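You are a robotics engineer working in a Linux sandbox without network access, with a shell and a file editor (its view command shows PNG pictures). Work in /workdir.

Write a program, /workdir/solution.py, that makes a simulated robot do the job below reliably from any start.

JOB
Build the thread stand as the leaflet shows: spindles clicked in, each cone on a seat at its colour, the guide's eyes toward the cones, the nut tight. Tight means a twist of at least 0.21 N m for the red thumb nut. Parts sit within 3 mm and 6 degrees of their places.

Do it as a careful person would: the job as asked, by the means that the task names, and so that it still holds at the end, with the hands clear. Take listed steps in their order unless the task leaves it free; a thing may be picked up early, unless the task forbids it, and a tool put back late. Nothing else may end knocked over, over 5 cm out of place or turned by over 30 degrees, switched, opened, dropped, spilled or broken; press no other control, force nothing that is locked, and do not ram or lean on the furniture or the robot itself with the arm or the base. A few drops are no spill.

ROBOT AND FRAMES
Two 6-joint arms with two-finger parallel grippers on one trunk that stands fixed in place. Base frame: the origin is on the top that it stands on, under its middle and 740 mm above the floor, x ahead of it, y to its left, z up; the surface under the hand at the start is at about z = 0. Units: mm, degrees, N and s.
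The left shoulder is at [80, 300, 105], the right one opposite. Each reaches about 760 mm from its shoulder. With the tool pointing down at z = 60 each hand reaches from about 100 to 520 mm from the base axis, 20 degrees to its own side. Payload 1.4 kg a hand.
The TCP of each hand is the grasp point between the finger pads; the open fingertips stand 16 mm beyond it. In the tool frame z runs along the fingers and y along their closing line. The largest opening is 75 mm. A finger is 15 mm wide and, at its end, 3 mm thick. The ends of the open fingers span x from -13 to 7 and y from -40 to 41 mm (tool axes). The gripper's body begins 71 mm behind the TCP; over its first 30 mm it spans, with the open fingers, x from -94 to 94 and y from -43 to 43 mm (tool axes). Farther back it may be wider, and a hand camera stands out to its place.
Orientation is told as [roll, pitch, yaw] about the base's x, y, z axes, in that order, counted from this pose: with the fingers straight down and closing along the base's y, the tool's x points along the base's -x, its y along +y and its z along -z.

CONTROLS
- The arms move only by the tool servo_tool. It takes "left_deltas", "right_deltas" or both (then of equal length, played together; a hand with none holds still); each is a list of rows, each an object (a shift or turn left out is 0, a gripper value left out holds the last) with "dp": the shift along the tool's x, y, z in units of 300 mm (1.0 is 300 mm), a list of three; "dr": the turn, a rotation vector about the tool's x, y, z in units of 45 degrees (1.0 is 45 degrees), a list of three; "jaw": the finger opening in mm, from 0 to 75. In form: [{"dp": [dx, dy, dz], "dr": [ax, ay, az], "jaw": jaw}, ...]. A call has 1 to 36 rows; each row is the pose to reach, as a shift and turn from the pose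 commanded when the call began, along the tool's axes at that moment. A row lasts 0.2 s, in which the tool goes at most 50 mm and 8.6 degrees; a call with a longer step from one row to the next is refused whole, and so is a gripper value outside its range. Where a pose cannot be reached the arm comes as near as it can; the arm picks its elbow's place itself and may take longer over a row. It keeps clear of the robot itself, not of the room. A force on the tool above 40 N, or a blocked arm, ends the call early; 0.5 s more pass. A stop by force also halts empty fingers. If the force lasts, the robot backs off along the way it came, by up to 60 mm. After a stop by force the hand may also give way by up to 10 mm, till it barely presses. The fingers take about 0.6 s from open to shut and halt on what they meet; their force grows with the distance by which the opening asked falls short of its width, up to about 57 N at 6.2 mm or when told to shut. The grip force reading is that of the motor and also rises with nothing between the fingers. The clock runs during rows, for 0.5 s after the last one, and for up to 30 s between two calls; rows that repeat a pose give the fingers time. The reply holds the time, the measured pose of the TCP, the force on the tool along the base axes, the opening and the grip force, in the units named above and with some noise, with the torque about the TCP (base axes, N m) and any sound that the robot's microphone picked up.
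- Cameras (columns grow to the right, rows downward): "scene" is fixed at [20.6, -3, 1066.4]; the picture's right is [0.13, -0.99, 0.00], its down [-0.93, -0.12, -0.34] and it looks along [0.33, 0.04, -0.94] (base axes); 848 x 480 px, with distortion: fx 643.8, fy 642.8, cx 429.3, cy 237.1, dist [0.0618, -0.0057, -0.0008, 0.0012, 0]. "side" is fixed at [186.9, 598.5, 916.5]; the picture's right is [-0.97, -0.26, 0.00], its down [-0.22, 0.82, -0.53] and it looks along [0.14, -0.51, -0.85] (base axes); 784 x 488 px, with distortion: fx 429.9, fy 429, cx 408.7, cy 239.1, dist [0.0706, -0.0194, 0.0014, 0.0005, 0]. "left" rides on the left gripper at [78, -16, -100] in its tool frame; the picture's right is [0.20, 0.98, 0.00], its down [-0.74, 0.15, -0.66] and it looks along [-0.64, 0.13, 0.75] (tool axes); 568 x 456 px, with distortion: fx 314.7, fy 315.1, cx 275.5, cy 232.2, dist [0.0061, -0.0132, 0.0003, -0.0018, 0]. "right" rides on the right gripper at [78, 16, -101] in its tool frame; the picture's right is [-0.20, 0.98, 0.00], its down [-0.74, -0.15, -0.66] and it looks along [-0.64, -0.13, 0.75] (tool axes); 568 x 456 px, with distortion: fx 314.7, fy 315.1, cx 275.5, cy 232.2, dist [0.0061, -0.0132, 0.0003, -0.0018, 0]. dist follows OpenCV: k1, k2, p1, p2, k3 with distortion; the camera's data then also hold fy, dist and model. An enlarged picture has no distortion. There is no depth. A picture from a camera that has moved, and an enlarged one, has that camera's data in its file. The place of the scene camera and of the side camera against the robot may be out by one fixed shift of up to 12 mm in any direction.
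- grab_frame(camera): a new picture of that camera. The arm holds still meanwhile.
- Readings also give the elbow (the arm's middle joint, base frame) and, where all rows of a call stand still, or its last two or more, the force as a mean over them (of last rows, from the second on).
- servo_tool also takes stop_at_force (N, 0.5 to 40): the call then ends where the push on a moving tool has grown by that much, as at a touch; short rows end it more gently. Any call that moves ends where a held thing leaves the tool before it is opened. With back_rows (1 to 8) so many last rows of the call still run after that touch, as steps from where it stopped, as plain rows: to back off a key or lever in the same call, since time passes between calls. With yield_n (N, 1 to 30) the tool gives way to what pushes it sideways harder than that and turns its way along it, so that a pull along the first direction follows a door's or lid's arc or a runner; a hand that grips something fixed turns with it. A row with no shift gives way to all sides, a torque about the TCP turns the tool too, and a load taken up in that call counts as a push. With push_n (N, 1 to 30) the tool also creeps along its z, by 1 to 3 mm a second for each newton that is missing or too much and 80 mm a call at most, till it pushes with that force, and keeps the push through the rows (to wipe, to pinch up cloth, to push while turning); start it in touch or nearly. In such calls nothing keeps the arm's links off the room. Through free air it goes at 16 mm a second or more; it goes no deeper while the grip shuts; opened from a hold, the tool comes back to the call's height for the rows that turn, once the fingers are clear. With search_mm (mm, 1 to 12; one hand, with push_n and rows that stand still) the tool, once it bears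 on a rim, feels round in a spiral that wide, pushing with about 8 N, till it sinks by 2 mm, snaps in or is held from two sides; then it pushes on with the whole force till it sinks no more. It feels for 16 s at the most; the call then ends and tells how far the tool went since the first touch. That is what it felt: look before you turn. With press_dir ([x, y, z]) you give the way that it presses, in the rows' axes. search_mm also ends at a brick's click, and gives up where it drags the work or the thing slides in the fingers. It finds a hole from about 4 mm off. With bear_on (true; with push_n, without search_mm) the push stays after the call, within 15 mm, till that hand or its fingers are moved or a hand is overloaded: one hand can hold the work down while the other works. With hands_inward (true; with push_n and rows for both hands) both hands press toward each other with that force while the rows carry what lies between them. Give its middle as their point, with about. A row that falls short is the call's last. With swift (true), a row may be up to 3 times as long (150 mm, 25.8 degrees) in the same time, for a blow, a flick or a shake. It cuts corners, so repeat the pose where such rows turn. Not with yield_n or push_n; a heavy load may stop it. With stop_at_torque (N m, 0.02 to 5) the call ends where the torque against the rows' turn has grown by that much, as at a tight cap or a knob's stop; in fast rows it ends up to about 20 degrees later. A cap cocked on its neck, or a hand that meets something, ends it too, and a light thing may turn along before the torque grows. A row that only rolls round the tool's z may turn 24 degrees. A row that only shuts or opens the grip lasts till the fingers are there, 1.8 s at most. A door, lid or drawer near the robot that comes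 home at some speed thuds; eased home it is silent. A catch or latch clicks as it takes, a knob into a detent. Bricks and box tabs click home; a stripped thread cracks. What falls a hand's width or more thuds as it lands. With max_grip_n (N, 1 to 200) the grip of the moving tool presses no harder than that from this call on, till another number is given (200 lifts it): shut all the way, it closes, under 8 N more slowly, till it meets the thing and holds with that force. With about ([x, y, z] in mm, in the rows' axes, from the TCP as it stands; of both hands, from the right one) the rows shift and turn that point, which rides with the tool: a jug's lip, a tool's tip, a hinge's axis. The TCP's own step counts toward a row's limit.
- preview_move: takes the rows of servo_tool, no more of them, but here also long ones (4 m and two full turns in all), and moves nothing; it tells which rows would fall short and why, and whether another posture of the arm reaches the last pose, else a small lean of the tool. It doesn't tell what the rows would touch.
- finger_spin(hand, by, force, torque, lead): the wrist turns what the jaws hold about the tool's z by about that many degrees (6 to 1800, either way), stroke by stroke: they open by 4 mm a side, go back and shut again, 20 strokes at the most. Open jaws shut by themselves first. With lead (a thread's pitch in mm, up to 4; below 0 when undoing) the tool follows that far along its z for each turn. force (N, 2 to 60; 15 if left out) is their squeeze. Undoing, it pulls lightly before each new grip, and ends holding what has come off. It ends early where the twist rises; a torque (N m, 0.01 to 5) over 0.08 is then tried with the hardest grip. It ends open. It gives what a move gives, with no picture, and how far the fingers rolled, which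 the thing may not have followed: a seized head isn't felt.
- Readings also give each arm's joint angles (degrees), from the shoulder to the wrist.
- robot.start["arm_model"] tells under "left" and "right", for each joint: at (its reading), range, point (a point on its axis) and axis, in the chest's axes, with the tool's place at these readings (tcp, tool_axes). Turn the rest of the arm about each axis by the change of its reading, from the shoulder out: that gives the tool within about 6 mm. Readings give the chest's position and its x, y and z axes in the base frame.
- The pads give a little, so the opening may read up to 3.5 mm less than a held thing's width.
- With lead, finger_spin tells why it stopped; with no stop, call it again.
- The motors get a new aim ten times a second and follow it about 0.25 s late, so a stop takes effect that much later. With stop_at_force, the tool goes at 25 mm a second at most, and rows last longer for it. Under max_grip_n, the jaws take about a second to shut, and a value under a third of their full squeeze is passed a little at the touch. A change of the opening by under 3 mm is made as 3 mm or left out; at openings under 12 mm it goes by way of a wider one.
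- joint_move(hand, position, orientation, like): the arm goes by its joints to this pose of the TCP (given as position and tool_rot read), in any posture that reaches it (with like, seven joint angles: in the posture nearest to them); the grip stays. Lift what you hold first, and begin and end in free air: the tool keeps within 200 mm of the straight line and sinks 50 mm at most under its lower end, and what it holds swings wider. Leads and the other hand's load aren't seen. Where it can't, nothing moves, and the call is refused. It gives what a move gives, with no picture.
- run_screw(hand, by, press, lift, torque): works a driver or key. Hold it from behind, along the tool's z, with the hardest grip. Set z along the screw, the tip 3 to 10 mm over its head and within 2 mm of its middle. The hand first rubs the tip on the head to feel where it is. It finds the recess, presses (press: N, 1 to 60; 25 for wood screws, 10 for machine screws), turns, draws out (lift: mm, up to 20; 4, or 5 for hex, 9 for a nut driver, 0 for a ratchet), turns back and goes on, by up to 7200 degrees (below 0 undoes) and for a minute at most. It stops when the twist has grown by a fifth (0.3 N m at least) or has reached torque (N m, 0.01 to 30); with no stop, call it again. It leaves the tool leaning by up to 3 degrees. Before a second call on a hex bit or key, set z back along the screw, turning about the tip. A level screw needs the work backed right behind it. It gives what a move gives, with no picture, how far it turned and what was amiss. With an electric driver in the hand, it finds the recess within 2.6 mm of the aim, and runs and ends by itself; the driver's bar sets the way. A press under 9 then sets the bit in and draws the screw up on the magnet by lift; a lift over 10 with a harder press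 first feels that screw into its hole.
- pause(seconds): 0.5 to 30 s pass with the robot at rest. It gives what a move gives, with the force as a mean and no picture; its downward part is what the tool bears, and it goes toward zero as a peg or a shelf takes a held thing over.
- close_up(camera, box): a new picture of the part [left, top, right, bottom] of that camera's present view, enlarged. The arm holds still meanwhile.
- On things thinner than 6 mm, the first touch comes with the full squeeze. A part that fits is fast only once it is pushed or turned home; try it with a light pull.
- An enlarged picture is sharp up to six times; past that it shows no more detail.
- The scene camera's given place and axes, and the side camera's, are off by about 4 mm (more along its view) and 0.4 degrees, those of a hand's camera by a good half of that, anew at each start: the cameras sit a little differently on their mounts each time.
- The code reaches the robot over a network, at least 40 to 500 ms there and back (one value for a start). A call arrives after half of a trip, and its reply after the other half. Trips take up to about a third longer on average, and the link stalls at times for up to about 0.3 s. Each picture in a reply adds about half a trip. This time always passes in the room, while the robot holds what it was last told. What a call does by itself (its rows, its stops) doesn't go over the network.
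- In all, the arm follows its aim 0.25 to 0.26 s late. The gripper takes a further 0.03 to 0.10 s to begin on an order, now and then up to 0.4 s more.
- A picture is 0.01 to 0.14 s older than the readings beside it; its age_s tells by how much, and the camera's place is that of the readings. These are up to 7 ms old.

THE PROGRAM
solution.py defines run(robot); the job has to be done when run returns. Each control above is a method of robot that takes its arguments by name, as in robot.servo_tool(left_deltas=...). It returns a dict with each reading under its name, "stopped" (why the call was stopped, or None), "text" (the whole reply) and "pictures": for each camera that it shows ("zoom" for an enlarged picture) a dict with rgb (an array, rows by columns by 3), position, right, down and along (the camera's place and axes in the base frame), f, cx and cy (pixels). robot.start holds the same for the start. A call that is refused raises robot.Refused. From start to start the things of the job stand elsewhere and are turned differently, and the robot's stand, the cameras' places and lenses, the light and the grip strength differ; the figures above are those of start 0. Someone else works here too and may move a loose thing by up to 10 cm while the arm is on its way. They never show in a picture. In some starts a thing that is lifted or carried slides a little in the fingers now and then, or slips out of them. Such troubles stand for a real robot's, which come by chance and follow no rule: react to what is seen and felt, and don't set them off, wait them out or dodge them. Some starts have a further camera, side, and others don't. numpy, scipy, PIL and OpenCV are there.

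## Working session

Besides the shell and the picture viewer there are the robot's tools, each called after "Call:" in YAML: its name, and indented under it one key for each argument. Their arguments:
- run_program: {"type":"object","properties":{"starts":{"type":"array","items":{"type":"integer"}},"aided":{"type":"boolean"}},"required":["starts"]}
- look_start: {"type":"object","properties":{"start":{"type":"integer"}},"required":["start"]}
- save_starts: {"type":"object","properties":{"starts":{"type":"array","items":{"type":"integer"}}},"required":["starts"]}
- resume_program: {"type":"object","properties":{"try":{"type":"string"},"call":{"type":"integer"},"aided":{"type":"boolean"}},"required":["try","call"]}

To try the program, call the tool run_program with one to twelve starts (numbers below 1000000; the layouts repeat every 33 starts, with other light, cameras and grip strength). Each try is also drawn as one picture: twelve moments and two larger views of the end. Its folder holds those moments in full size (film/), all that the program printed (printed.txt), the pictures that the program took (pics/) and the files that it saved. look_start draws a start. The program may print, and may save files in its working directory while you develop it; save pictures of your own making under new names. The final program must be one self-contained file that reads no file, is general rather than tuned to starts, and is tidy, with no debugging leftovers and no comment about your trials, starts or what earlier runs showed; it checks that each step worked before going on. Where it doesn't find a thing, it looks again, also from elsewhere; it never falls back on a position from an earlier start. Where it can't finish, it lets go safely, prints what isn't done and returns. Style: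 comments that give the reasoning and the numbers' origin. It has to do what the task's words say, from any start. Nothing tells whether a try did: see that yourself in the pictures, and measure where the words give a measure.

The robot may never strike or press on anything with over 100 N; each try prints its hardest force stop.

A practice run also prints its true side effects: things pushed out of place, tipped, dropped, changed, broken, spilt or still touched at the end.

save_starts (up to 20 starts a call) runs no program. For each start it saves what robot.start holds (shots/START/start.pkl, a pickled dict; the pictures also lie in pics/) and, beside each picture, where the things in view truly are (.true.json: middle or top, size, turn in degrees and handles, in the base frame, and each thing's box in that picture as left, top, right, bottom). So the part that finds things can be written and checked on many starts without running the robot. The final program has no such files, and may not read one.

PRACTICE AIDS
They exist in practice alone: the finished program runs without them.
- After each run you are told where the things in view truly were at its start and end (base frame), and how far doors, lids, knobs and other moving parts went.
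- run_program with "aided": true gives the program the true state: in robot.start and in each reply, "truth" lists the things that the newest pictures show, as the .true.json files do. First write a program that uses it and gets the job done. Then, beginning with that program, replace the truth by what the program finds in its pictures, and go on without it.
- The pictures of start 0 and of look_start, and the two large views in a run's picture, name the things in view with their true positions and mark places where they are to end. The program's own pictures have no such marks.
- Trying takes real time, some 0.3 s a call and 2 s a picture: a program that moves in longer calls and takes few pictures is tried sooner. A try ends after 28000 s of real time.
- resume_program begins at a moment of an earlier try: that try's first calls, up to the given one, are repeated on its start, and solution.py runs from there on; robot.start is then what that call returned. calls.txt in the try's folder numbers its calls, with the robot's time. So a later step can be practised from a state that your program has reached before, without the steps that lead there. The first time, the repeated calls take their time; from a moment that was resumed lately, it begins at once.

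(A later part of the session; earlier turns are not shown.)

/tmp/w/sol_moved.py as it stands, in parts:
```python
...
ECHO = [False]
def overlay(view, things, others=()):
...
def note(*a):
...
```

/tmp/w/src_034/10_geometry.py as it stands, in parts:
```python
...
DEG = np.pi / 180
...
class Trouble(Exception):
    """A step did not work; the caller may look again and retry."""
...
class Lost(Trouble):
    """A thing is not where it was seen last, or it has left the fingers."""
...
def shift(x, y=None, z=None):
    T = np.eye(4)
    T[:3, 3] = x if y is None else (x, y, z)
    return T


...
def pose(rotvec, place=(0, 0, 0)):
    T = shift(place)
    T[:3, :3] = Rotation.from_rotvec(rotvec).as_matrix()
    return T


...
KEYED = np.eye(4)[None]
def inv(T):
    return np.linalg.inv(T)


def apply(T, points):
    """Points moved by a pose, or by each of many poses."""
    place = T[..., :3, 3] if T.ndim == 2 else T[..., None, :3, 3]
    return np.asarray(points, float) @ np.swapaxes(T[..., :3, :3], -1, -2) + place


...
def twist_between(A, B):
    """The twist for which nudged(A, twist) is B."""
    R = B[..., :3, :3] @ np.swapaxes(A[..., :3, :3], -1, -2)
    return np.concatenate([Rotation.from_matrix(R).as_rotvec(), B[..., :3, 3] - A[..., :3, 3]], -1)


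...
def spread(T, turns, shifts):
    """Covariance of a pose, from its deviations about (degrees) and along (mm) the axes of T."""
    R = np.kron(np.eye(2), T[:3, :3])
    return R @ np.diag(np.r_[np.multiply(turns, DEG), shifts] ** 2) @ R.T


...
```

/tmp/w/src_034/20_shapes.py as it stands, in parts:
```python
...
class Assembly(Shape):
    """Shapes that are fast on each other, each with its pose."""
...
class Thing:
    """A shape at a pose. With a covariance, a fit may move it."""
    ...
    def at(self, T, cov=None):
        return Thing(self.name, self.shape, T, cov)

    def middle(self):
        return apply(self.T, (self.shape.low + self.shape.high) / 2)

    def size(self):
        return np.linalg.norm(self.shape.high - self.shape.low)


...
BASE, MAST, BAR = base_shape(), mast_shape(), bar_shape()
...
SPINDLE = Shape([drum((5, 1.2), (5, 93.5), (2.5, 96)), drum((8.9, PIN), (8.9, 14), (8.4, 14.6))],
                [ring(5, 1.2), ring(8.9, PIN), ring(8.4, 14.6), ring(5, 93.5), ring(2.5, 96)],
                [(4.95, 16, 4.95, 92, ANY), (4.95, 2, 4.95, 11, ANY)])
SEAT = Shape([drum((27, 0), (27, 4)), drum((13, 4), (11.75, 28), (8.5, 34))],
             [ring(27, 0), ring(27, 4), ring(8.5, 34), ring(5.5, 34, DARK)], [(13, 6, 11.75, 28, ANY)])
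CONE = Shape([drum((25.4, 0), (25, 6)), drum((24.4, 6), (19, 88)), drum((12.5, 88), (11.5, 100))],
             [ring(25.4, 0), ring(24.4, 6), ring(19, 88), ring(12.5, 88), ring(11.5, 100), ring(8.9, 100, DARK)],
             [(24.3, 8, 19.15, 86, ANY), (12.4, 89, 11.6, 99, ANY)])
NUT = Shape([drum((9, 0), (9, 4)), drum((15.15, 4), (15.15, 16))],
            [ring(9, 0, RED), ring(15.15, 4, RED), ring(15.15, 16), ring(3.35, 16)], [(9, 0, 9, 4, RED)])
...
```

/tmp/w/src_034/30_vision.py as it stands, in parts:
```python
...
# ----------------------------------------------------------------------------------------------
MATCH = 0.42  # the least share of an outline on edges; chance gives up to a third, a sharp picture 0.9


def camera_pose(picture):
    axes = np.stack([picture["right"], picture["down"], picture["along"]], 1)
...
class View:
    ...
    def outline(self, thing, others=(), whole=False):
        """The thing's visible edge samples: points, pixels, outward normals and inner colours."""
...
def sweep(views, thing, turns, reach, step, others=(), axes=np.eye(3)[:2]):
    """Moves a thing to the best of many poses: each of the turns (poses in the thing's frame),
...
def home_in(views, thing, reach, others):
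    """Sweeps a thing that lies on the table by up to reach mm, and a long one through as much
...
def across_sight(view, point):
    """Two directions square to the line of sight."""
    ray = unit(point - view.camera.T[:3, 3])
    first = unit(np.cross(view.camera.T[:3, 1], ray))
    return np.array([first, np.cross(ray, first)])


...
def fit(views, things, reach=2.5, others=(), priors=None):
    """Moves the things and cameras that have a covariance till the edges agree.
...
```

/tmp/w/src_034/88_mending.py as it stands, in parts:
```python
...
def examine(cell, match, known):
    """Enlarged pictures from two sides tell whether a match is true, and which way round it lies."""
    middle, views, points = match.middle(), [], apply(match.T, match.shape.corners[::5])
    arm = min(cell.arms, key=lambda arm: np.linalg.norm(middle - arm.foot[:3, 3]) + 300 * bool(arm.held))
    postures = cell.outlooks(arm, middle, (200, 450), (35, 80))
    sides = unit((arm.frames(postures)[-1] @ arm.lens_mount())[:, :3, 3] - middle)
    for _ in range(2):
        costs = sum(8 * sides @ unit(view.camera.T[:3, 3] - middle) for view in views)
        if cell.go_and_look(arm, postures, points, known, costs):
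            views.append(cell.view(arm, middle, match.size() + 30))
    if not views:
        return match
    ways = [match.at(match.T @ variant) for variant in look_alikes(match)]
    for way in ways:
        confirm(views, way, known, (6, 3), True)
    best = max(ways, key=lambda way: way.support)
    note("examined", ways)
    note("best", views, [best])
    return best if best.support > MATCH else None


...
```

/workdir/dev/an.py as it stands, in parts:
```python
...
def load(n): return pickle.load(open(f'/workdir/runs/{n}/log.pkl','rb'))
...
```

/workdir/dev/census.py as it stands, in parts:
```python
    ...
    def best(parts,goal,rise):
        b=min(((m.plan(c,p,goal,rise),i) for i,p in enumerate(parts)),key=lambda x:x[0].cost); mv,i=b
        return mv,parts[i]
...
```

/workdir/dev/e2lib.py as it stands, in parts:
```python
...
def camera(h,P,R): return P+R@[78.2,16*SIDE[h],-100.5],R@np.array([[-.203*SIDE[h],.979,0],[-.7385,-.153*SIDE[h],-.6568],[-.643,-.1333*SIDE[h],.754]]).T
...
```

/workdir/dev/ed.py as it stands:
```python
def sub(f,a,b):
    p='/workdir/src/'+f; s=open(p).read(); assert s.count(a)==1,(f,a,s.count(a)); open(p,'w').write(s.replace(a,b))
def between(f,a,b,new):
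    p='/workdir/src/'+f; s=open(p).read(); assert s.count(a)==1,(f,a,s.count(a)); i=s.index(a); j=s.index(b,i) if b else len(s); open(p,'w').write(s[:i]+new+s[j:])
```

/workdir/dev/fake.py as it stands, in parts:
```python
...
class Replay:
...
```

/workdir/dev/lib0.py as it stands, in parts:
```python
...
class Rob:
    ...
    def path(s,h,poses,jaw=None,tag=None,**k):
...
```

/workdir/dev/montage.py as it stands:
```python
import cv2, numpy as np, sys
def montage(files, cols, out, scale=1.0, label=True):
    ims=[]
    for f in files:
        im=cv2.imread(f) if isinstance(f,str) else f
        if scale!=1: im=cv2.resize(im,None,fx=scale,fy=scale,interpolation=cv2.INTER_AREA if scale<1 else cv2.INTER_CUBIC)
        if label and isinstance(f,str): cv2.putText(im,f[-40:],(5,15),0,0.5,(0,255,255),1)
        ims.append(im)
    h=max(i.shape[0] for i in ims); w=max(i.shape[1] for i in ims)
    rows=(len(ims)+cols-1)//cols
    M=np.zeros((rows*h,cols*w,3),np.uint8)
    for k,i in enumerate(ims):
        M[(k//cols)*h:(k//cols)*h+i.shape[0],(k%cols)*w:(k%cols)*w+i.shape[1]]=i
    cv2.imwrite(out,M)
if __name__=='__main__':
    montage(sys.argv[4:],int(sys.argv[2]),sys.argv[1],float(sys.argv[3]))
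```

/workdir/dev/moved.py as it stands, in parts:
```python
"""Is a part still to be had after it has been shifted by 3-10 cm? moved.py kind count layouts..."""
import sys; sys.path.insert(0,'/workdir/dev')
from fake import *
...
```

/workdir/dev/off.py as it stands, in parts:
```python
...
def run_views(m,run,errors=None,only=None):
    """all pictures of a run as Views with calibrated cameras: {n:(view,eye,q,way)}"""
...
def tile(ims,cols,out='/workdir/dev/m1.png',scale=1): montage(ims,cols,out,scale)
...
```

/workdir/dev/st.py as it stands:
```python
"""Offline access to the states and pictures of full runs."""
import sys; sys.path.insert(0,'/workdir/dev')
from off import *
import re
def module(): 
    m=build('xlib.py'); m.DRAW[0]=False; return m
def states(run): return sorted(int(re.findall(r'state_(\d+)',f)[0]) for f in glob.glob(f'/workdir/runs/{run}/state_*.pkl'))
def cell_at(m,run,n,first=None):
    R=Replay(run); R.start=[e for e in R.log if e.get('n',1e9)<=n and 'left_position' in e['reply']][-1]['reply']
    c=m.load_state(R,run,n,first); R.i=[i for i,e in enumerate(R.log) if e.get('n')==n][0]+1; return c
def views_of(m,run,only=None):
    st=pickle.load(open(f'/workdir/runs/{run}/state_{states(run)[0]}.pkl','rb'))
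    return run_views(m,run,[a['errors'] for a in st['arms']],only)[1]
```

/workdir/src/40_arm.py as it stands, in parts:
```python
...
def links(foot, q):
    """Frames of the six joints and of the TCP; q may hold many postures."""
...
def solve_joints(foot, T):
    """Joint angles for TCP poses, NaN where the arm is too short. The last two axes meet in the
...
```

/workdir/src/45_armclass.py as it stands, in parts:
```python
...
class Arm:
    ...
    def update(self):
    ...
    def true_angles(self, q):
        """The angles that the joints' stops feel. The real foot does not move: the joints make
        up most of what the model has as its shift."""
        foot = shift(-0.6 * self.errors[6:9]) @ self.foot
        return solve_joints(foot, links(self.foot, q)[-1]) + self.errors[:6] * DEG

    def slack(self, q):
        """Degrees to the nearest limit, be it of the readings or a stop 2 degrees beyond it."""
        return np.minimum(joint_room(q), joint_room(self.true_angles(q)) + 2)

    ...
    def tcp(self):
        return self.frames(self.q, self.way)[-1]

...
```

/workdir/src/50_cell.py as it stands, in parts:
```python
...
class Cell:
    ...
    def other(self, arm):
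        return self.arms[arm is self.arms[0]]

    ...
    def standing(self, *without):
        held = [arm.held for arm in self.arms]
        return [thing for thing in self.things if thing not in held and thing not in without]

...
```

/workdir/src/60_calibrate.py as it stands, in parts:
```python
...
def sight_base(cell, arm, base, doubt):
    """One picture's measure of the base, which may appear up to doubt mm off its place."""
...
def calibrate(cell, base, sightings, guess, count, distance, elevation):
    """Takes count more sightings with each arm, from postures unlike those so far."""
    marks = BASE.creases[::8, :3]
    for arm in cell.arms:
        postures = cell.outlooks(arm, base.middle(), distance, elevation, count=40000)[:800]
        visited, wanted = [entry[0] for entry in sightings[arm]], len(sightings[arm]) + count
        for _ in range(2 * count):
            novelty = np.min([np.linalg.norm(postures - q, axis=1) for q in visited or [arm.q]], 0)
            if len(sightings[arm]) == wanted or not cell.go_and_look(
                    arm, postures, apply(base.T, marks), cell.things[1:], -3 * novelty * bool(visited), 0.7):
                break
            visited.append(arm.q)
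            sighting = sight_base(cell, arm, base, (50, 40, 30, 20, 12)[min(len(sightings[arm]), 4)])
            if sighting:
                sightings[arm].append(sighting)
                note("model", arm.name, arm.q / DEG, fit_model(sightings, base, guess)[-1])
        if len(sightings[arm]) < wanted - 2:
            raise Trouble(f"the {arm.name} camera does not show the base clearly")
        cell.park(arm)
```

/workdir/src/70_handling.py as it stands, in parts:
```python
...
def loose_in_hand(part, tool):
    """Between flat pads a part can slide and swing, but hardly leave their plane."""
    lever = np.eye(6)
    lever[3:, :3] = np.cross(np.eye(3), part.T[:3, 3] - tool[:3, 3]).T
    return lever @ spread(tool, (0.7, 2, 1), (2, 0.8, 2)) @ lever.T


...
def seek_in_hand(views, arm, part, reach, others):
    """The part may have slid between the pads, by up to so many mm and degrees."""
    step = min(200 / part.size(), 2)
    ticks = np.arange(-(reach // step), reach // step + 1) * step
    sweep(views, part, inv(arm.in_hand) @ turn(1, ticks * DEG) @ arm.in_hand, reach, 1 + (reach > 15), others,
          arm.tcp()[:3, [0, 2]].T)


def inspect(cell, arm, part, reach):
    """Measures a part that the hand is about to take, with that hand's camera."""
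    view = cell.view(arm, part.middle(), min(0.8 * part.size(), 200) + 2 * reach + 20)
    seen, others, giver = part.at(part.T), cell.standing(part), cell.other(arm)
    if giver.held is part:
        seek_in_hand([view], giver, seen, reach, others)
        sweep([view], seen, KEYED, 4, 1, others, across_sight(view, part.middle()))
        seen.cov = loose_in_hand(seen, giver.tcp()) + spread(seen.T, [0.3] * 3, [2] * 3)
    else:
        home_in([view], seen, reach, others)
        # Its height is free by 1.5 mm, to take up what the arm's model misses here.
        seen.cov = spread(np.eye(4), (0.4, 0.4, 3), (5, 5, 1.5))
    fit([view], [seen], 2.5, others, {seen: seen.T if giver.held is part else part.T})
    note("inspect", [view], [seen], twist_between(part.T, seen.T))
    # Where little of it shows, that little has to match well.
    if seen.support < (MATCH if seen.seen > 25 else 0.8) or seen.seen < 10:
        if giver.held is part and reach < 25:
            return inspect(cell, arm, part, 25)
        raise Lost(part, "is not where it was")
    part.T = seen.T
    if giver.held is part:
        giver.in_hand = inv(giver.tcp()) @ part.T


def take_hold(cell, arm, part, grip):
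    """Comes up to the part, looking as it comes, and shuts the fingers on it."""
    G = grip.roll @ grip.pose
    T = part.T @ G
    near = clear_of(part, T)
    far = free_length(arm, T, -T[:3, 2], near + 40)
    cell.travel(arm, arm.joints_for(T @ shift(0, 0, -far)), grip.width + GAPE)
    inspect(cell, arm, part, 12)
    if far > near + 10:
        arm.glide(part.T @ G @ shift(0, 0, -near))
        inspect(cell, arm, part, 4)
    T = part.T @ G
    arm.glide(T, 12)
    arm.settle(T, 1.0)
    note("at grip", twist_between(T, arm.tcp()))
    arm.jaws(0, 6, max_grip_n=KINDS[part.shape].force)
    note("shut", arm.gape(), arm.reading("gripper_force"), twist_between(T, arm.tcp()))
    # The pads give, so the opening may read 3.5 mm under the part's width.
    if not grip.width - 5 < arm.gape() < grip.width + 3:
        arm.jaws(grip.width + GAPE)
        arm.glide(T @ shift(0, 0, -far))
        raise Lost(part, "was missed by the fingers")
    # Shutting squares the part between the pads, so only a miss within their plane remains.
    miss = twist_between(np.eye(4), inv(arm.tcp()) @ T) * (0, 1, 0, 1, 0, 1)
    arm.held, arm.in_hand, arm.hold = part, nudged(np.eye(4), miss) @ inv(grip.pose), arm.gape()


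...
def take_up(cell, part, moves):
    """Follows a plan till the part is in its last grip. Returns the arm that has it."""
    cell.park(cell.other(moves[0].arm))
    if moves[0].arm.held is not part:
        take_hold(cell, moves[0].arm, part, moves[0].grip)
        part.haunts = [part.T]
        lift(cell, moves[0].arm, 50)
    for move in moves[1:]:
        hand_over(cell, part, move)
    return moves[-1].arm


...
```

```bash
cd /workdir; cat > /tmp/w/e2.py <<'EOF'
import sys; sys.path.insert(0,'/workdir/dev')
from ed import *
sub('60_calibrate.py','''            sighting = sight_base(cell, arm, base, (50, 40, 30, 20, 12)[min(len(sightings[arm]), 4)])
''','''            # A joint that stays 3 degrees behind its aim bears on its stop, which bends the arm.
            eased_in = np.abs(arm.aim - arm.q).max() < 3 * DEG
            sighting = eased_in and sight_base(cell, arm, base, (50, 40, 30, 20, 12)[min(len(sightings[arm]), 4)])
''')
sub('60_calibrate.py','''                    arm, postures, apply(base.T, marks), cell.things[1:], -3 * novelty * bool(visited), 0.7):''',
'''                    arm, postures, apply(base.T, marks), cell.things[1:],
                    20 * (arm.slack(postures) < 5) - 3 * novelty * bool(visited), 0.7):''')
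between('70_handling.py','def inspect(cell','\n\ndef take_hold','''def in_company(cell, view, part):
    """A part as a fit may move it, and the other things. A spindle that is mostly hidden in the
    rack is measured as one with its neighbours there."""
    others = cell.standing(part)
    if part.shape is not SPINDLE or len(view.outline(part, others)[0]) > 60:
        return part.at(part.T), others
    mates = [other for other in others if other.shape in (SPINDLE, MAST) and not other.site
             and np.linalg.norm((other.T - part.T)[:2, 3]) < 100]
    shape = Assembly([(each.shape, inv(part.T) @ each.T) for each in (part, *mates)])
    return Thing(part.name, shape, part.T), cell.standing(part, *mates)


def inspect(cell, arm, part, reach):
    """Measures a part that the hand is about to take, with that hand's camera."""
    view = cell.view(arm, part.middle(), min(0.8 * part.size(), 200) + 2 * reach + 20)
    giver, expected = cell.other(arm), part.T
    if giver.held is part:
        seen, others, least = part.at(part.T), cell.standing(), MATCH
        seek_in_hand([view], giver, seen, reach, others)
        sweep([view], seen, KEYED, 4, 1, others, across_sight(view, part.middle()))
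        seen.cov = loose_in_hand(seen, giver.tcp()) + spread(seen.T, [0.3] * 3, [2] * 3)
    else:
        # A wider search finds more by chance.
        (seen, others), least = in_company(cell, view, part), SURE[part.shape] + 0.08 * (reach > 20)
        home_in([view], seen, reach, others)
        # Its height is free by 1.5 mm, to take up what the arm's model misses here.
        seen.cov = spread(np.eye(4), (0.4, 0.4, 3), (5, 5, 1.5))
    fit([view], [seen], 2.5, others, {seen: seen.T if giver.held is part else part.T})
    note("inspect", [view], [seen], twist_between(part.T, seen.T))
    # Where little of it shows, that little has to match well.
    if seen.support < (least if seen.seen > 25 else 0.8) or seen.seen < 10:
        if reach < 25:
            return inspect(cell, arm, part, 25)
        raise Lost(part, "is not where it was")
    part.T = seen.T
    if giver.held is part:
        giver.in_hand = inv(giver.tcp()) @ part.T
    elif np.linalg.norm((part.T - expected)[:2, 3]) > 14:
        raise Trouble(f"the {part.name} has been moved, so its grip is planned anew")
''')
sub('70_handling.py','''        take_hold(cell, moves[0].arm, part, moves[0].grip)
        part.haunts = [part.T]
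''','''        part.haunts = [part.T]
        take_hold(cell, moves[0].arm, part, moves[0].grip)
''')
sub('30_vision.py','''a sharp picture 0.9
''','''a sharp picture 0.9
# A thin rod fits on any pair of straight edges, while bar and mast have edges of little contrast.
SURE = {SPINDLE: 0.6, CONE: 0.5, SEAT: 0.5, NUT: 0.5, MAST: MATCH, BAR: MATCH}
''')
sub('88_mending.py',"best if best.support > MATCH else None","best if best.support > SURE[best.shape] else None")
EOF
python3 /tmp/w/e2.py; grep -E "inspect|TROUBLE" runs/034_start54/notes.txt | awk -F'[][]' '$2>425 && $2<560' | cut -c1-170;  grep -E "inspect|TROUBLE" runs/034_start55/notes.txt | cut -c1-170 | head -30; grep -E "inspect|TROUBLE" runs/034_start75/notes.txt | awk -F'[][]' '$2>150 && $2<190 || $2>600 && $2<720' | cut -c1-170
```

```text
[437] inspect <black cone [179.  286.9   0. ] lean 0.0 yaw -4.5 sup 0.26/39> rot[-0.05  0.01 -0.  ] mm[ 7.47  0.58 -0.07] ov_057.jpg
[437] TROUBLE the black cone is not where it was 2579, in fit_part
[475] inspect <black cone [170.7 284.   -0.7] lean 0.6 yaw -9.5 sup 0.32/36> rot[-0.23  0.6  -0.01] mm[-1.39 -2.06 -0.75] ov_059.jpg
[475] TROUBLE the black cone is not where it was 2579, in fit_part
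[511] inspect <black cone [170.3 284.5   0.9] lean 0.6 yaw -9.3 sup 0.46/52> rot[-0.23  0.6   0.  ] mm[-1.5  -1.81  0.93] ov_061.jpg
[513] inspect <black cone [170.1 284.1   0.5] lean 0.8 yaw -9.3 sup 0.60/55> rot[-0.07  0.14  0.01] mm[-0.22 -0.4  -0.45] ov_062.jpg
[546] inspect <purple cone [303.5 389.9   1.8] lean 0.2 yaw 15.9 sup 0.97/233> rot[ 0.15 -0.19  0.  ] mm[ 1.03 -0.31  1.76] ov_065.jpg
[548] inspect <purple cone [303.6 390.    1.8] lean 0.3 yaw 15.9 sup 0.95/225> rot[ 0.02 -0.09 -0.01] mm[0.08 0.09 0.01] ov_066.jpg
[92] inspect <spindle [ 467.4 -411.6    8.4] lean 1.2 yaw -91.2 sup 0.92/120> rot[0.35 1.12 0.04] mm[-4.22 -0.23 -0.62] ov_001.jpg
[94] inspect <spindle [ 468.  -412.     7.7] lean 1.2 yaw -90.8 sup 0.93/120> rot[-0.31  0.05  0.36] mm[ 0.53 -0.37 -0.73] ov_002.jpg
[140] inspect <spindle [ 478.5 -457.6   11.3] lean 0.1 yaw -91.2 sup 0.88/115> rot[ 0.08 -0.1   0.  ] mm[ 7.75 -4.24  2.31] ov_008.jpg
[142] inspect <spindle [ 474.7 -457.4   11.6] lean 0.1 yaw -91.2 sup 0.28/37> rot[-0.02  0.05  0.  ] mm[-3.83  0.26  0.26] ov_009.jpg
[142] TROUBLE the spindle is not where it was line 2579, in fit_part
    inspect(cell, arm, part, 4)
  File "solution.py", line 1843, in inspect
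[174] inspect <spindle [ 571.  -386.     3.1] lean 52.1 yaw 109.6 sup 0.43/59> rot[-0.12 -0.03  0.26] mm[-12.38   1.81  -0.11] ov_012.jpg
[176] inspect <spindle [ 569.6 -382.9    2.9] lean 52.0 yaw 107.9 sup 0.44/50> rot[ 0.04  0.03 -1.69] mm[-1.36  3.15 -0.13] ov_013.jpg
[188] TROUBLE the spindle was missed by the fingers le "solution.py", line 2438, in persist
[272] inspect <spindle [ 466.6 -453.7   10.3] lean 27.6 yaw 91.5 sup 0.58/70> rot[-0.09  0.14 -4.63] mm[-9.06  2.68 -0.98] ov_017.jpg
[274] inspect <spindle [ 466.7 -455.     8.8] lean 27.6 yaw 90.2 sup 0.67/74> rot[-0.03  0.03 -1.31] mm[ 0.12 -1.3  -1.52] ov_018.jpg
[310] inspect <spindle [ 465.2 -571.3    7.8] lean 0.2 yaw -91.2 sup 0.31/14> rot[-0.05 -0.21 -0.  ] mm[-2.86  8.03 -1.23] ov_022.jpg
[310] TROUBLE the spindle is not where it was ne 2579, in fit_part
    inspect(cell, arm, part, 12)
  File "solution.py", line 1843, in inspect
[396] TROUBLE the spindle is nowhere to be seen Traceback (most recent call last):
[481] TROUBLE the spindle is nowhere to be seen Traceback (most recent call last):
[576] inspect <spindle [ 464.6 -573.     7.1] lean 0.1 yaw -92.3 sup 0.24/9> rot[-0.08 -0.02 -0.  ] mm[-2.96  5.73 -2.17] ov_027.jpg
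[576] TROUBLE the spindle is not where it was ne 2579, in fit_part
    inspect(cell, arm, part, 12)
  File "solution.py", line 1843, in inspect
[602] inspect <spindle [ 464.9 -575.2    6.5] lean 0.1 yaw -92.3 sup 0.28/11> rot[-0.07 -0.02  0.  ] mm[-2.73  5.67 -2.21] ov_029.jpg
[602] TROUBLE the spindle is not where it was ne 2579, in fit_part
    inspect(cell, arm, part, 12)
  File "solution.py", line 1843, in inspect
[627] inspect <spindle [ 458.5 -576.6    8. ] lean 0.1 yaw -91.1 sup 0.32/13> rot[-0.03 -0.07 -0.  ] mm[-7.39  2.44 -0.63] ov_031.jpg
[627] TROUBLE the spindle is not where it was ne 2579, in fit_part
    inspect(cell, arm, part, 12)
  File "solution.py", line 1843, in inspect
[156] inspect <spindle [ 499.8 -565.6    9. ] lean 0.1 yaw -88.8 sup 0.69/31> rot[-0.03  0.11  0.  ] mm[-3.64  2.    0.04] ov_011.jpg
[158] inspect <spindle [ 499.6 -563.6    8.4] lean 0.2 yaw -88.8 sup 0.76/25> rot[-0.01  0.04 -0.  ] mm[-0.23  1.95 -0.61] ov_012.jpg
[158] TROUBLE the spindle is not where it was line 2579, in fit_part
[186] inspect <spindle [ 498.3 -566.6  102.4] lean 176.0 yaw -168.2 sup 0.16/19> rot[-0.19  0.09 -0.46] mm[-2.54 -1.59  0.19] ov_015.jpg
[186] TROUBLE the spindle is not where it was ne 2579, in fit_part
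[608] inspect <bar [582.1 -70.3   0.4] lean 0.4 yaw -91.4 sup 0.90/231> rot[ 0.13  0.68 -0.08] mm[-1.   -0.18 -0.26] ov_080.jpg
[610] inspect <bar [582.6 -70.1   0.3] lean 0.1 yaw -91.4 sup 0.84/208> rot[-0.08  0.4   0.03] mm[ 0.48  0.27 -0.06] ov_081.jpg
[614] TROUBLE the bar was missed by the fingers   File "solution.py", line 2438, in persist
[645] TROUBLE no grip takes the bar to its place Traceback (most recent call last):
[645] TROUBLE no grip takes the bar to its place Traceback (most recent call last):
[645] TROUBLE no grip takes the bar to its place Traceback (most recent call last):
[648] inspect <bar [596.8 -75.4  -2.9] lean 1.2 yaw -94.9 sup 0.68/180> rot[0.03 0.22 0.6 ] mm[-0.66 -3.13 -3.92] ov_083.jpg
[650] inspect <bar [597.2 -74.4  -3.9] lean 0.8 yaw -95.1 sup 0.65/158> rot[ 0.26  0.35 -0.12] mm[ 0.37  1.01 -1.04] ov_084.jpg
[658] inspect <bar [197.4 -64.3 210.8] lean 15.0 yaw -107.4 sup 0.78/90> rot[0.1  0.02 0.09] mm[ 0.1   0.75 -4.06] ov_085.jpg
[660] inspect <bar [196.4 -61.3 210.8] lean 14.9 yaw -107.4 sup 0.68/113> rot[0.04 0.13 0.06] mm[-0.88  3.07  0.07] ov_086.jpg
```

```bash
cd /workdir/runs; python3 ../dev/montage.py ../dev/m1.png 3 0.7 034_start54/ov_057.jpg 034_start54/ov_059.jpg 034_start54/ov_061.jpg 034_start55/ov_008.jpg 034_start55/ov_009.jpg 034_start55/ov_022.jpg; awk -F'[][]' '$2>=600 && $2<=665' 034_start75/notes.txt | cut -c1-190 | grep -v "^ " | head -50
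```

```text
[602] measure <mast [ 403.9 -166.8    6.2] lean 0.8 yaw -98.6 sup 0.58/76> <base [ 364.2 -161.1   -0.2] lean 0.0 yaw -97.7 sup 1.00/15> rot[ 0.61  0.58 -0.91] mm[ 0.02 -0.32 -0.02] ov_079.jp
[604] STATE mast clock 1416
[604] PLAN relay bar 11.58 inf [] None
[604] PLAN bar 11.58 [('left', 20, 41), ('right', 12, 90)]
[608] inspect <bar [582.1 -70.3   0.4] lean 0.4 yaw -91.4 sup 0.90/231> rot[ 0.13  0.68 -0.08] mm[-1.   -0.18 -0.26] ov_080.jpg
[610] inspect <bar [582.6 -70.1   0.3] lean 0.1 yaw -91.4 sup 0.84/208> rot[-0.08  0.4   0.03] mm[ 0.48  0.27 -0.06] ov_081.jpg
[611] at grip rot[ 0.09 -0.29  0.03] mm[-0.09  0.97  2.68]
[612] shut 0.00 38.7 rot[-0.06 -0.55 -0.01] mm[ 1.67 -0.27  5.1 ]
[614] TROUBLE the bar was missed by the fingers   File "solution.py", line 2438, in persist
[645] likely <bar [586.5 -71.3   1.7] lean 2.3 yaw -90.7 sup 0.33/852> 0.46
[645] likely <bar [597.5 -72.3   1. ] lean 1.4 yaw -95.5 sup 0.79/2080> 0.69
[645] likely <bar [585.7 -55.7  17.9] lean 2.7 yaw -91.8 sup 0.27/684> 0.47
[645] REFOUND <bar [597.5 -72.3   1. ] lean 1.4 yaw -95.5 sup 0.79/2080> [14.9  -2.23  0.71] ov_082.jpg
[645] PLAN relay bar inf inf [] None
[645] TROUBLE no grip takes the bar to its place Traceback (most recent call last):
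[645] PLAN relay bar inf inf [] None
[645] TROUBLE no grip takes the bar to its place Traceback (most recent call last):
[645] PLAN relay bar inf inf [] None
[645] TROUBLE no grip takes the bar to its place Traceback (most recent call last):
[645] PLAN relay bar 19.32 inf [] None
[645] PLAN bar 19.32 [('right', 20, 41), ('left', 12, 90)]
[648] inspect <bar [596.8 -75.4  -2.9] lean 1.2 yaw -94.9 sup 0.68/180> rot[0.03 0.22 0.6 ] mm[-0.66 -3.13 -3.92] ov_083.jpg
[650] inspect <bar [597.2 -74.4  -3.9] lean 0.8 yaw -95.1 sup 0.65/158> rot[ 0.26  0.35 -0.12] mm[ 0.37  1.01 -1.04] ov_084.jpg
[652] at grip rot[ 0.04  0.   -0.09] mm[ 0.19  0.56 -0.73]
[653] shut 19.20 50.5 rot[ 0.08 -0.22 -0.08] mm[2.49 1.17 1.73]
[654] lifted 19.20 [-5.3 -1.3 -3.7]
[658] inspect <bar [197.4 -64.3 210.8] lean 15.0 yaw -107.4 sup 0.78/90> rot[0.1  0.02 0.09] mm[ 0.1   0.75 -4.06] ov_085.jpg
[660] inspect <bar [196.4 -61.3 210.8] lean 14.9 yaw -107.4 sup 0.68/113> rot[0.04 0.13 0.06] mm[-0.88  3.07  0.07] ov_086.jpg
[662] at grip rot[-0.16 -0.04  0.  ] mm[0.41 0.48 0.66]
[663] shut 11.60 49.7 rot[-0.74  0.19  0.01] mm[0.16 0.77 2.09]
```

View /workdir/dev/m1.png

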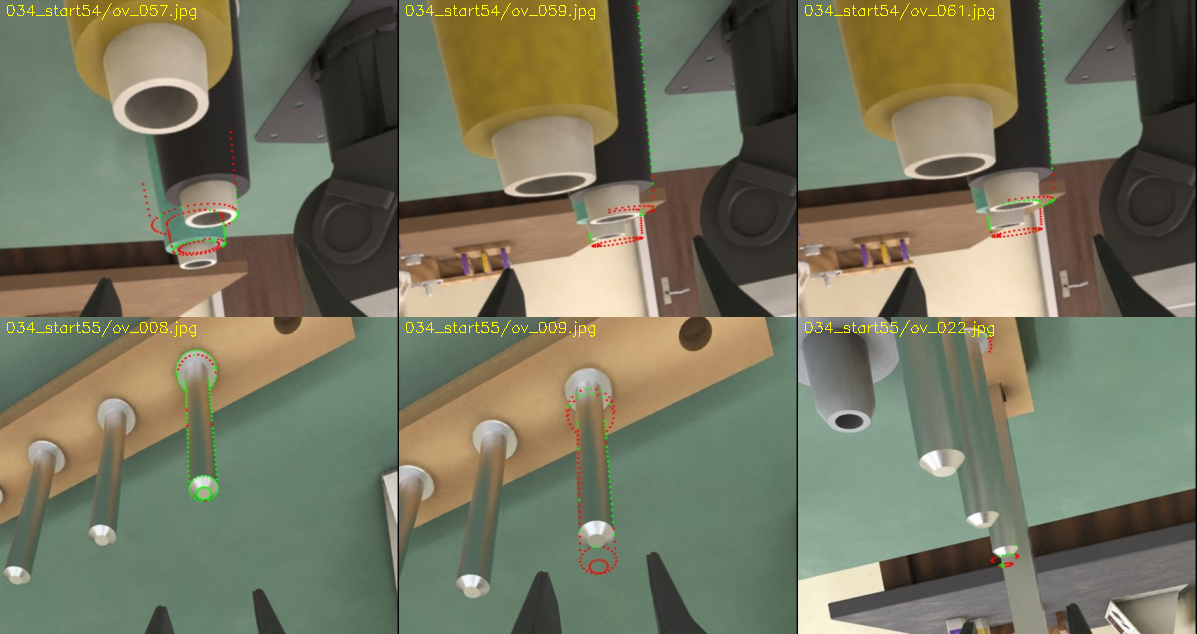

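```bash
cd /workdir; cat > /tmp/w/c3.py <<'EOF'
import sys; sys.path.insert(0,'/workdir/dev')
from st import *
m=module(); m.ECHO[0]=False; DEG=m.DEG; np.set_printoptions(precision=1,suppress=True)
for run in sys.argv[1:]:
    errs,_=pickle.load(open(f'/tmp/w/newcal_{run}.pkl','rb'))
    R=Replay(run); c=m.Cell(R)
    for a,e in zip(c.arms,errs): a.errors=e
    aims={a.name:m.links(a.foot,a.q)[-1] for a in c.arms}; out=[]; ok=True
    for e in R.log:
        if 'refused' in e: continue
        if 'left_position' in e['reply']: c.reply=e['reply']; [a.update() for a in c.arms]
        if e['name']=='joint_move': aims[e['args']['hand']]=m.pose(m.Rotation.from_euler('xyz',e['args']['orientation'],degrees=True).as_rotvec(),e['args']['position'])@m.TOOL_DOWN
        for a in c.arms:
            d=e['args'].get(a.name+'_deltas')
            if d: aims[a.name]=aims[a.name]@m.pose(np.array(d[-1]['dr'])*45*DEG,np.array(d[-1]['dp'])*300)
        if e['reply']['pictures'] and e['args']['camera'] in('left','right'):
            a=c.arms[e['args']['camera']=='right']; lag=(m.solve_joints(a.foot,aims[a.name])-a.q)/DEG
            if np.abs(lag).max()>2.6 or (run=='034_start54' and e['n'] in(437,475,511,513)): print(run,e['n'],a.name,'q',a.q/DEG,'lag',lag,'true',a.true_angles(a.q)/DEG,'slack at aim',round(float(a.slack(a.q+lag*DEG)),1))
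EOF
cd /tmp/w; python3 c3.py 034_start55 034_start54 034_start75 034_start45 034_start50 034_start113 033_start39 033_start90 033_start80 033_start42 | cut -c1-200
```

```text
034_start55 25 right q [  62.1  -49.8  125.1   80.2   25.7 -103. ] lag [ 0.1 -0.6  0.6 -0.4  0.2 -9.3] true [  49.3  -49.4  126.4   79.5   18.2 -114.4] slack at aim -3.9
034_start55 92 right q [-13.1  33.8  46.9  78.9  -6.  -58.4] lag [ 0.2  0.6  0.2  7.  -0.4 -0.6] true [-13.2  42.   33.6  89.8  -7.7 -57.5] slack at aim -6.8
034_start55 140 right q [-18.7  36.3  42.4  77.5   1.6  -4.9] lag [ 0.3  1.2 -2.6  7.9 -0.3 -0.1] true [-18.6  46.8  24.2  90.9   0.   -3.8] slack at aim -97.0
034_start55 257 right q [ -0.6  41.7  34.6  74.   16.7 103.8] lag [ 0.2  0.8 -0.8  4.6  0.2  0. ] true [ -1.1   nan   nan   nan  14.8 104.3] slack at aim -97.0
034_start55 455 right q [-97.5 -29.7 105.4  79.2 -45.6 107.1] lag [-0.2 -0.5  0.4 -0.4 -0.5  3.3] true [-90.5 -31.2 107.7  78.  -43.9 116.7] slack at aim -0.2
034_start54 437 right q [ 66.4  40.1  51.3  55.3 -32.5 -38.4] lag [-0.3 -1.5  1.5 -1.1 -0.6 -0.4] true [ 67.   39.3  51.1  52.  -32.3 -36.9] slack at aim 33.8
034_start54 475 right q [ 64.9  28.2  80.2  26.6 -35.9 -29.5] lag [-0.2 -1.3  1.3 -1.2 -0.4  0.4] true [ 65.5  27.5  79.8  23.5 -35.6 -28.1] slack at aim 51.7
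034_start54 511 right q [ 64.8  27.4  80.9  25.9 -36.1 -29.7] lag [-0.1 -1.   1.  -1.  -0.3 -0.2] true [ 65.4  26.7  80.4  22.8 -35.8 -28.3] slack at aim 51.6
034_start54 513 right q [ 67.8  33.2  76.8  23.2 -34.5 -27. ] lag [ 0.2  0.8 -0.8 -0.5  0.4  0.4] true [ 68.5  32.5  76.4  20.1 -34.2 -25.6] slack at aim 53.9
034_start75 29 right q [ 47.9 -52.3 125.5  68.2  20.8 107.7] lag [ 0.2 -0.2  0.6 -0.7 -0.1  3.8] true [ 52.4 -54.2 124.5  67.   22.1 116.3] slack at aim -0.1
034_start50 90 right q [-13.8  37.2  42.3  83.3   1.6   0.1] lag [ 0.2  0.4  0.4  3.  -0.1 -0.3] true [-14.   42.   35.3  89.3   0.2   0.6] slack at aim -2.4
034_start50 122 right q [-19.1  40.9  39.9  82.6   0.9  -5.2] lag [-0.2  0.5 -0.1  2.9 -0.2 -0.4] true [-19.2  46.2  31.6  89.3  -0.5  -4.6] slack at aim -2.2
034_start113 590 right q [ 39.5 -15.1 160.5 -59.9  30.  -87.2] lag [-0.   1.2  0.6  2.9  0.3  1.6] true [ 39.4 -13.4 159.3 -59.9  30.4 -90.6] slack at aim 13.9
034_start113 616 right q [ 40.2 -14.6 161.3 -61.9  30.2 -88.2] lag [0.1 1.1 0.8 3.5 0.3 1.2] true [ 40.1 -12.9 160.2 -61.9  30.6 -91.6] slack at aim 12.8
033_start90 660 left q [-52.2  32.9  41.5  70.9  22.9  28.6] lag [-0.3  1.8 -3.4  1.1  0.3  0.1] true [-52.3  32.2  42.4  69.3  22.7  27.4] slack at aim 16.0
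033_start42 265 right q [-27.6  43.5  38.4  83.7  -2.5 -16.8] lag [ 0.   2.  -3.6  1.6 -0.4 -0.2] true [-29.3  39.6  44.2  76.9  -4.6 -13.4] slack at aim 2.7
```

```bash
cd /workdir; cat > /tmp/w/c4.py <<'EOF'
import sys; sys.path.insert(0,'/workdir/dev')
from st import *
m=module(); m.ECHO[0]=False; DEG=m.DEG; np.set_printoptions(precision=1,suppress=True)
run=sys.argv[1]; ns=[int(a) for a in sys.argv[2:]]
errs,baseT=pickle.load(open(f'/tmp/w/newcal_{run}.pkl','rb')); D=pickle.load(open(f'/tmp/w/cams_{run}.pkl','rb')); ims=[]
for label,E,G in (('old',D['errors'],np.eye(4)),('new',errs,D['G'])):
    _,V=run_views(m,run,E,set(ns))
    for n in ns:
        c=cell_at(m,run,max(s for s in states(run) if s<n)); v=V[n]
        things=[t.at(G@t.T) for t in c.things if t.name not in('leaflet','rest')]
        T0=v.camera.T; ahead=m.apply(T0,[0,0,200.]); near=[t for t in things if np.linalg.norm(t.middle()-ahead)<230 and t.shape in m.KINDS]
        g=m.Thing('g',m.Assembly([(t.shape,m.shift(-ahead)@t.T) for t in near]),m.shift(ahead))
        s=m.sweep([v],g,m.KEYED,25,1,(),m.across_sight(v,ahead)); v.camera.T=m.shift(ahead-g.T[:3,3])@T0
        for r in (4,2.5):
            v.camera.cov=m.spread(v.camera.T,[2]*3,[10]*3); m.fit([v],near,r,things)
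        print(label,n,round(s,2),[(t.name,round(t.support,2),t.seen) for t in near if t.seen],'cam',m.twist_between(T0,v.camera.T)*([1/DEG]*3+[1]*3),'at 200',m.apply(v.camera.T,[0,0,200.])-ahead)
        ims.append(m.overlay(v,near,things))
tile(ims,len(ns),scale=.6)
EOF
cd /tmp/w; python3 c4.py 034_start54 437 475 511 513 | sed 's/np.float64//g'| cut -c1-250
```

```text
old 437 0.76 [('teal cone', (0.99), 155), ('yellow cone', (0.98), 130), ('black cone', (0.99), 166)] cam [ 0.9 -0.6 -0.  -1.1 -0.1 10. ] at 200 [-0.8  0.2 12.3]
old 475 0.76 [('teal cone', (0.97), 67), ('yellow cone', (1.0), 147), ('black cone', (0.93), 119)] cam [ 0.7 -0.6  0.1  0.1  2.6  9.4] at 200 [-0.3  2.3 11.4]
old 511 0.74 [('teal cone', (0.94), 66), ('yellow cone', (1.0), 144), ('black cone', (0.98), 133)] cam [ 0.7 -0.5  0.   0.3  2.5  9.2] at 200 [ 0.1  2.2 11.2]
old 513 0.63 [('teal cone', (0.69), 24), ('yellow cone', (0.96), 109), ('black cone', (0.94), 95)] cam [ 0.9 -0.6  0.   0.7  2.8 10.4] at 200 [ 0.4  2.5 12.8]
new 437 0.76 [('teal cone', (0.99), 155), ('yellow cone', (0.98), 130), ('black cone', (1.0), 167)] cam [ 0.7 -0.4  0.   0.5 -1.1  7. ] at 200 [ 0.5 -1.   8.9]
new 475 0.79 [('teal cone', (0.97), 67), ('yellow cone', (1.0), 147), ('black cone', (0.92), 118)] cam [ 0.6 -0.4  0.2  1.5  0.7  6.2] at 200 [0.8 0.4 8.1]
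new 511 0.78 [('teal cone', (0.91), 64), ('yellow cone', (1.0), 144), ('black cone', (0.99), 134)] cam [ 0.6 -0.4  0.1  1.7  0.6  6. ] at 200 [1.2 0.3 7.8]
new 513 0.75 [('teal cone', (0.66), 23), ('yellow cone', (0.96), 109), ('black cone', (0.93), 94)] cam [ 0.7 -0.4  0.1  2.1  0.7  7.1] at 200 [1.5 0.3 9.3]
```

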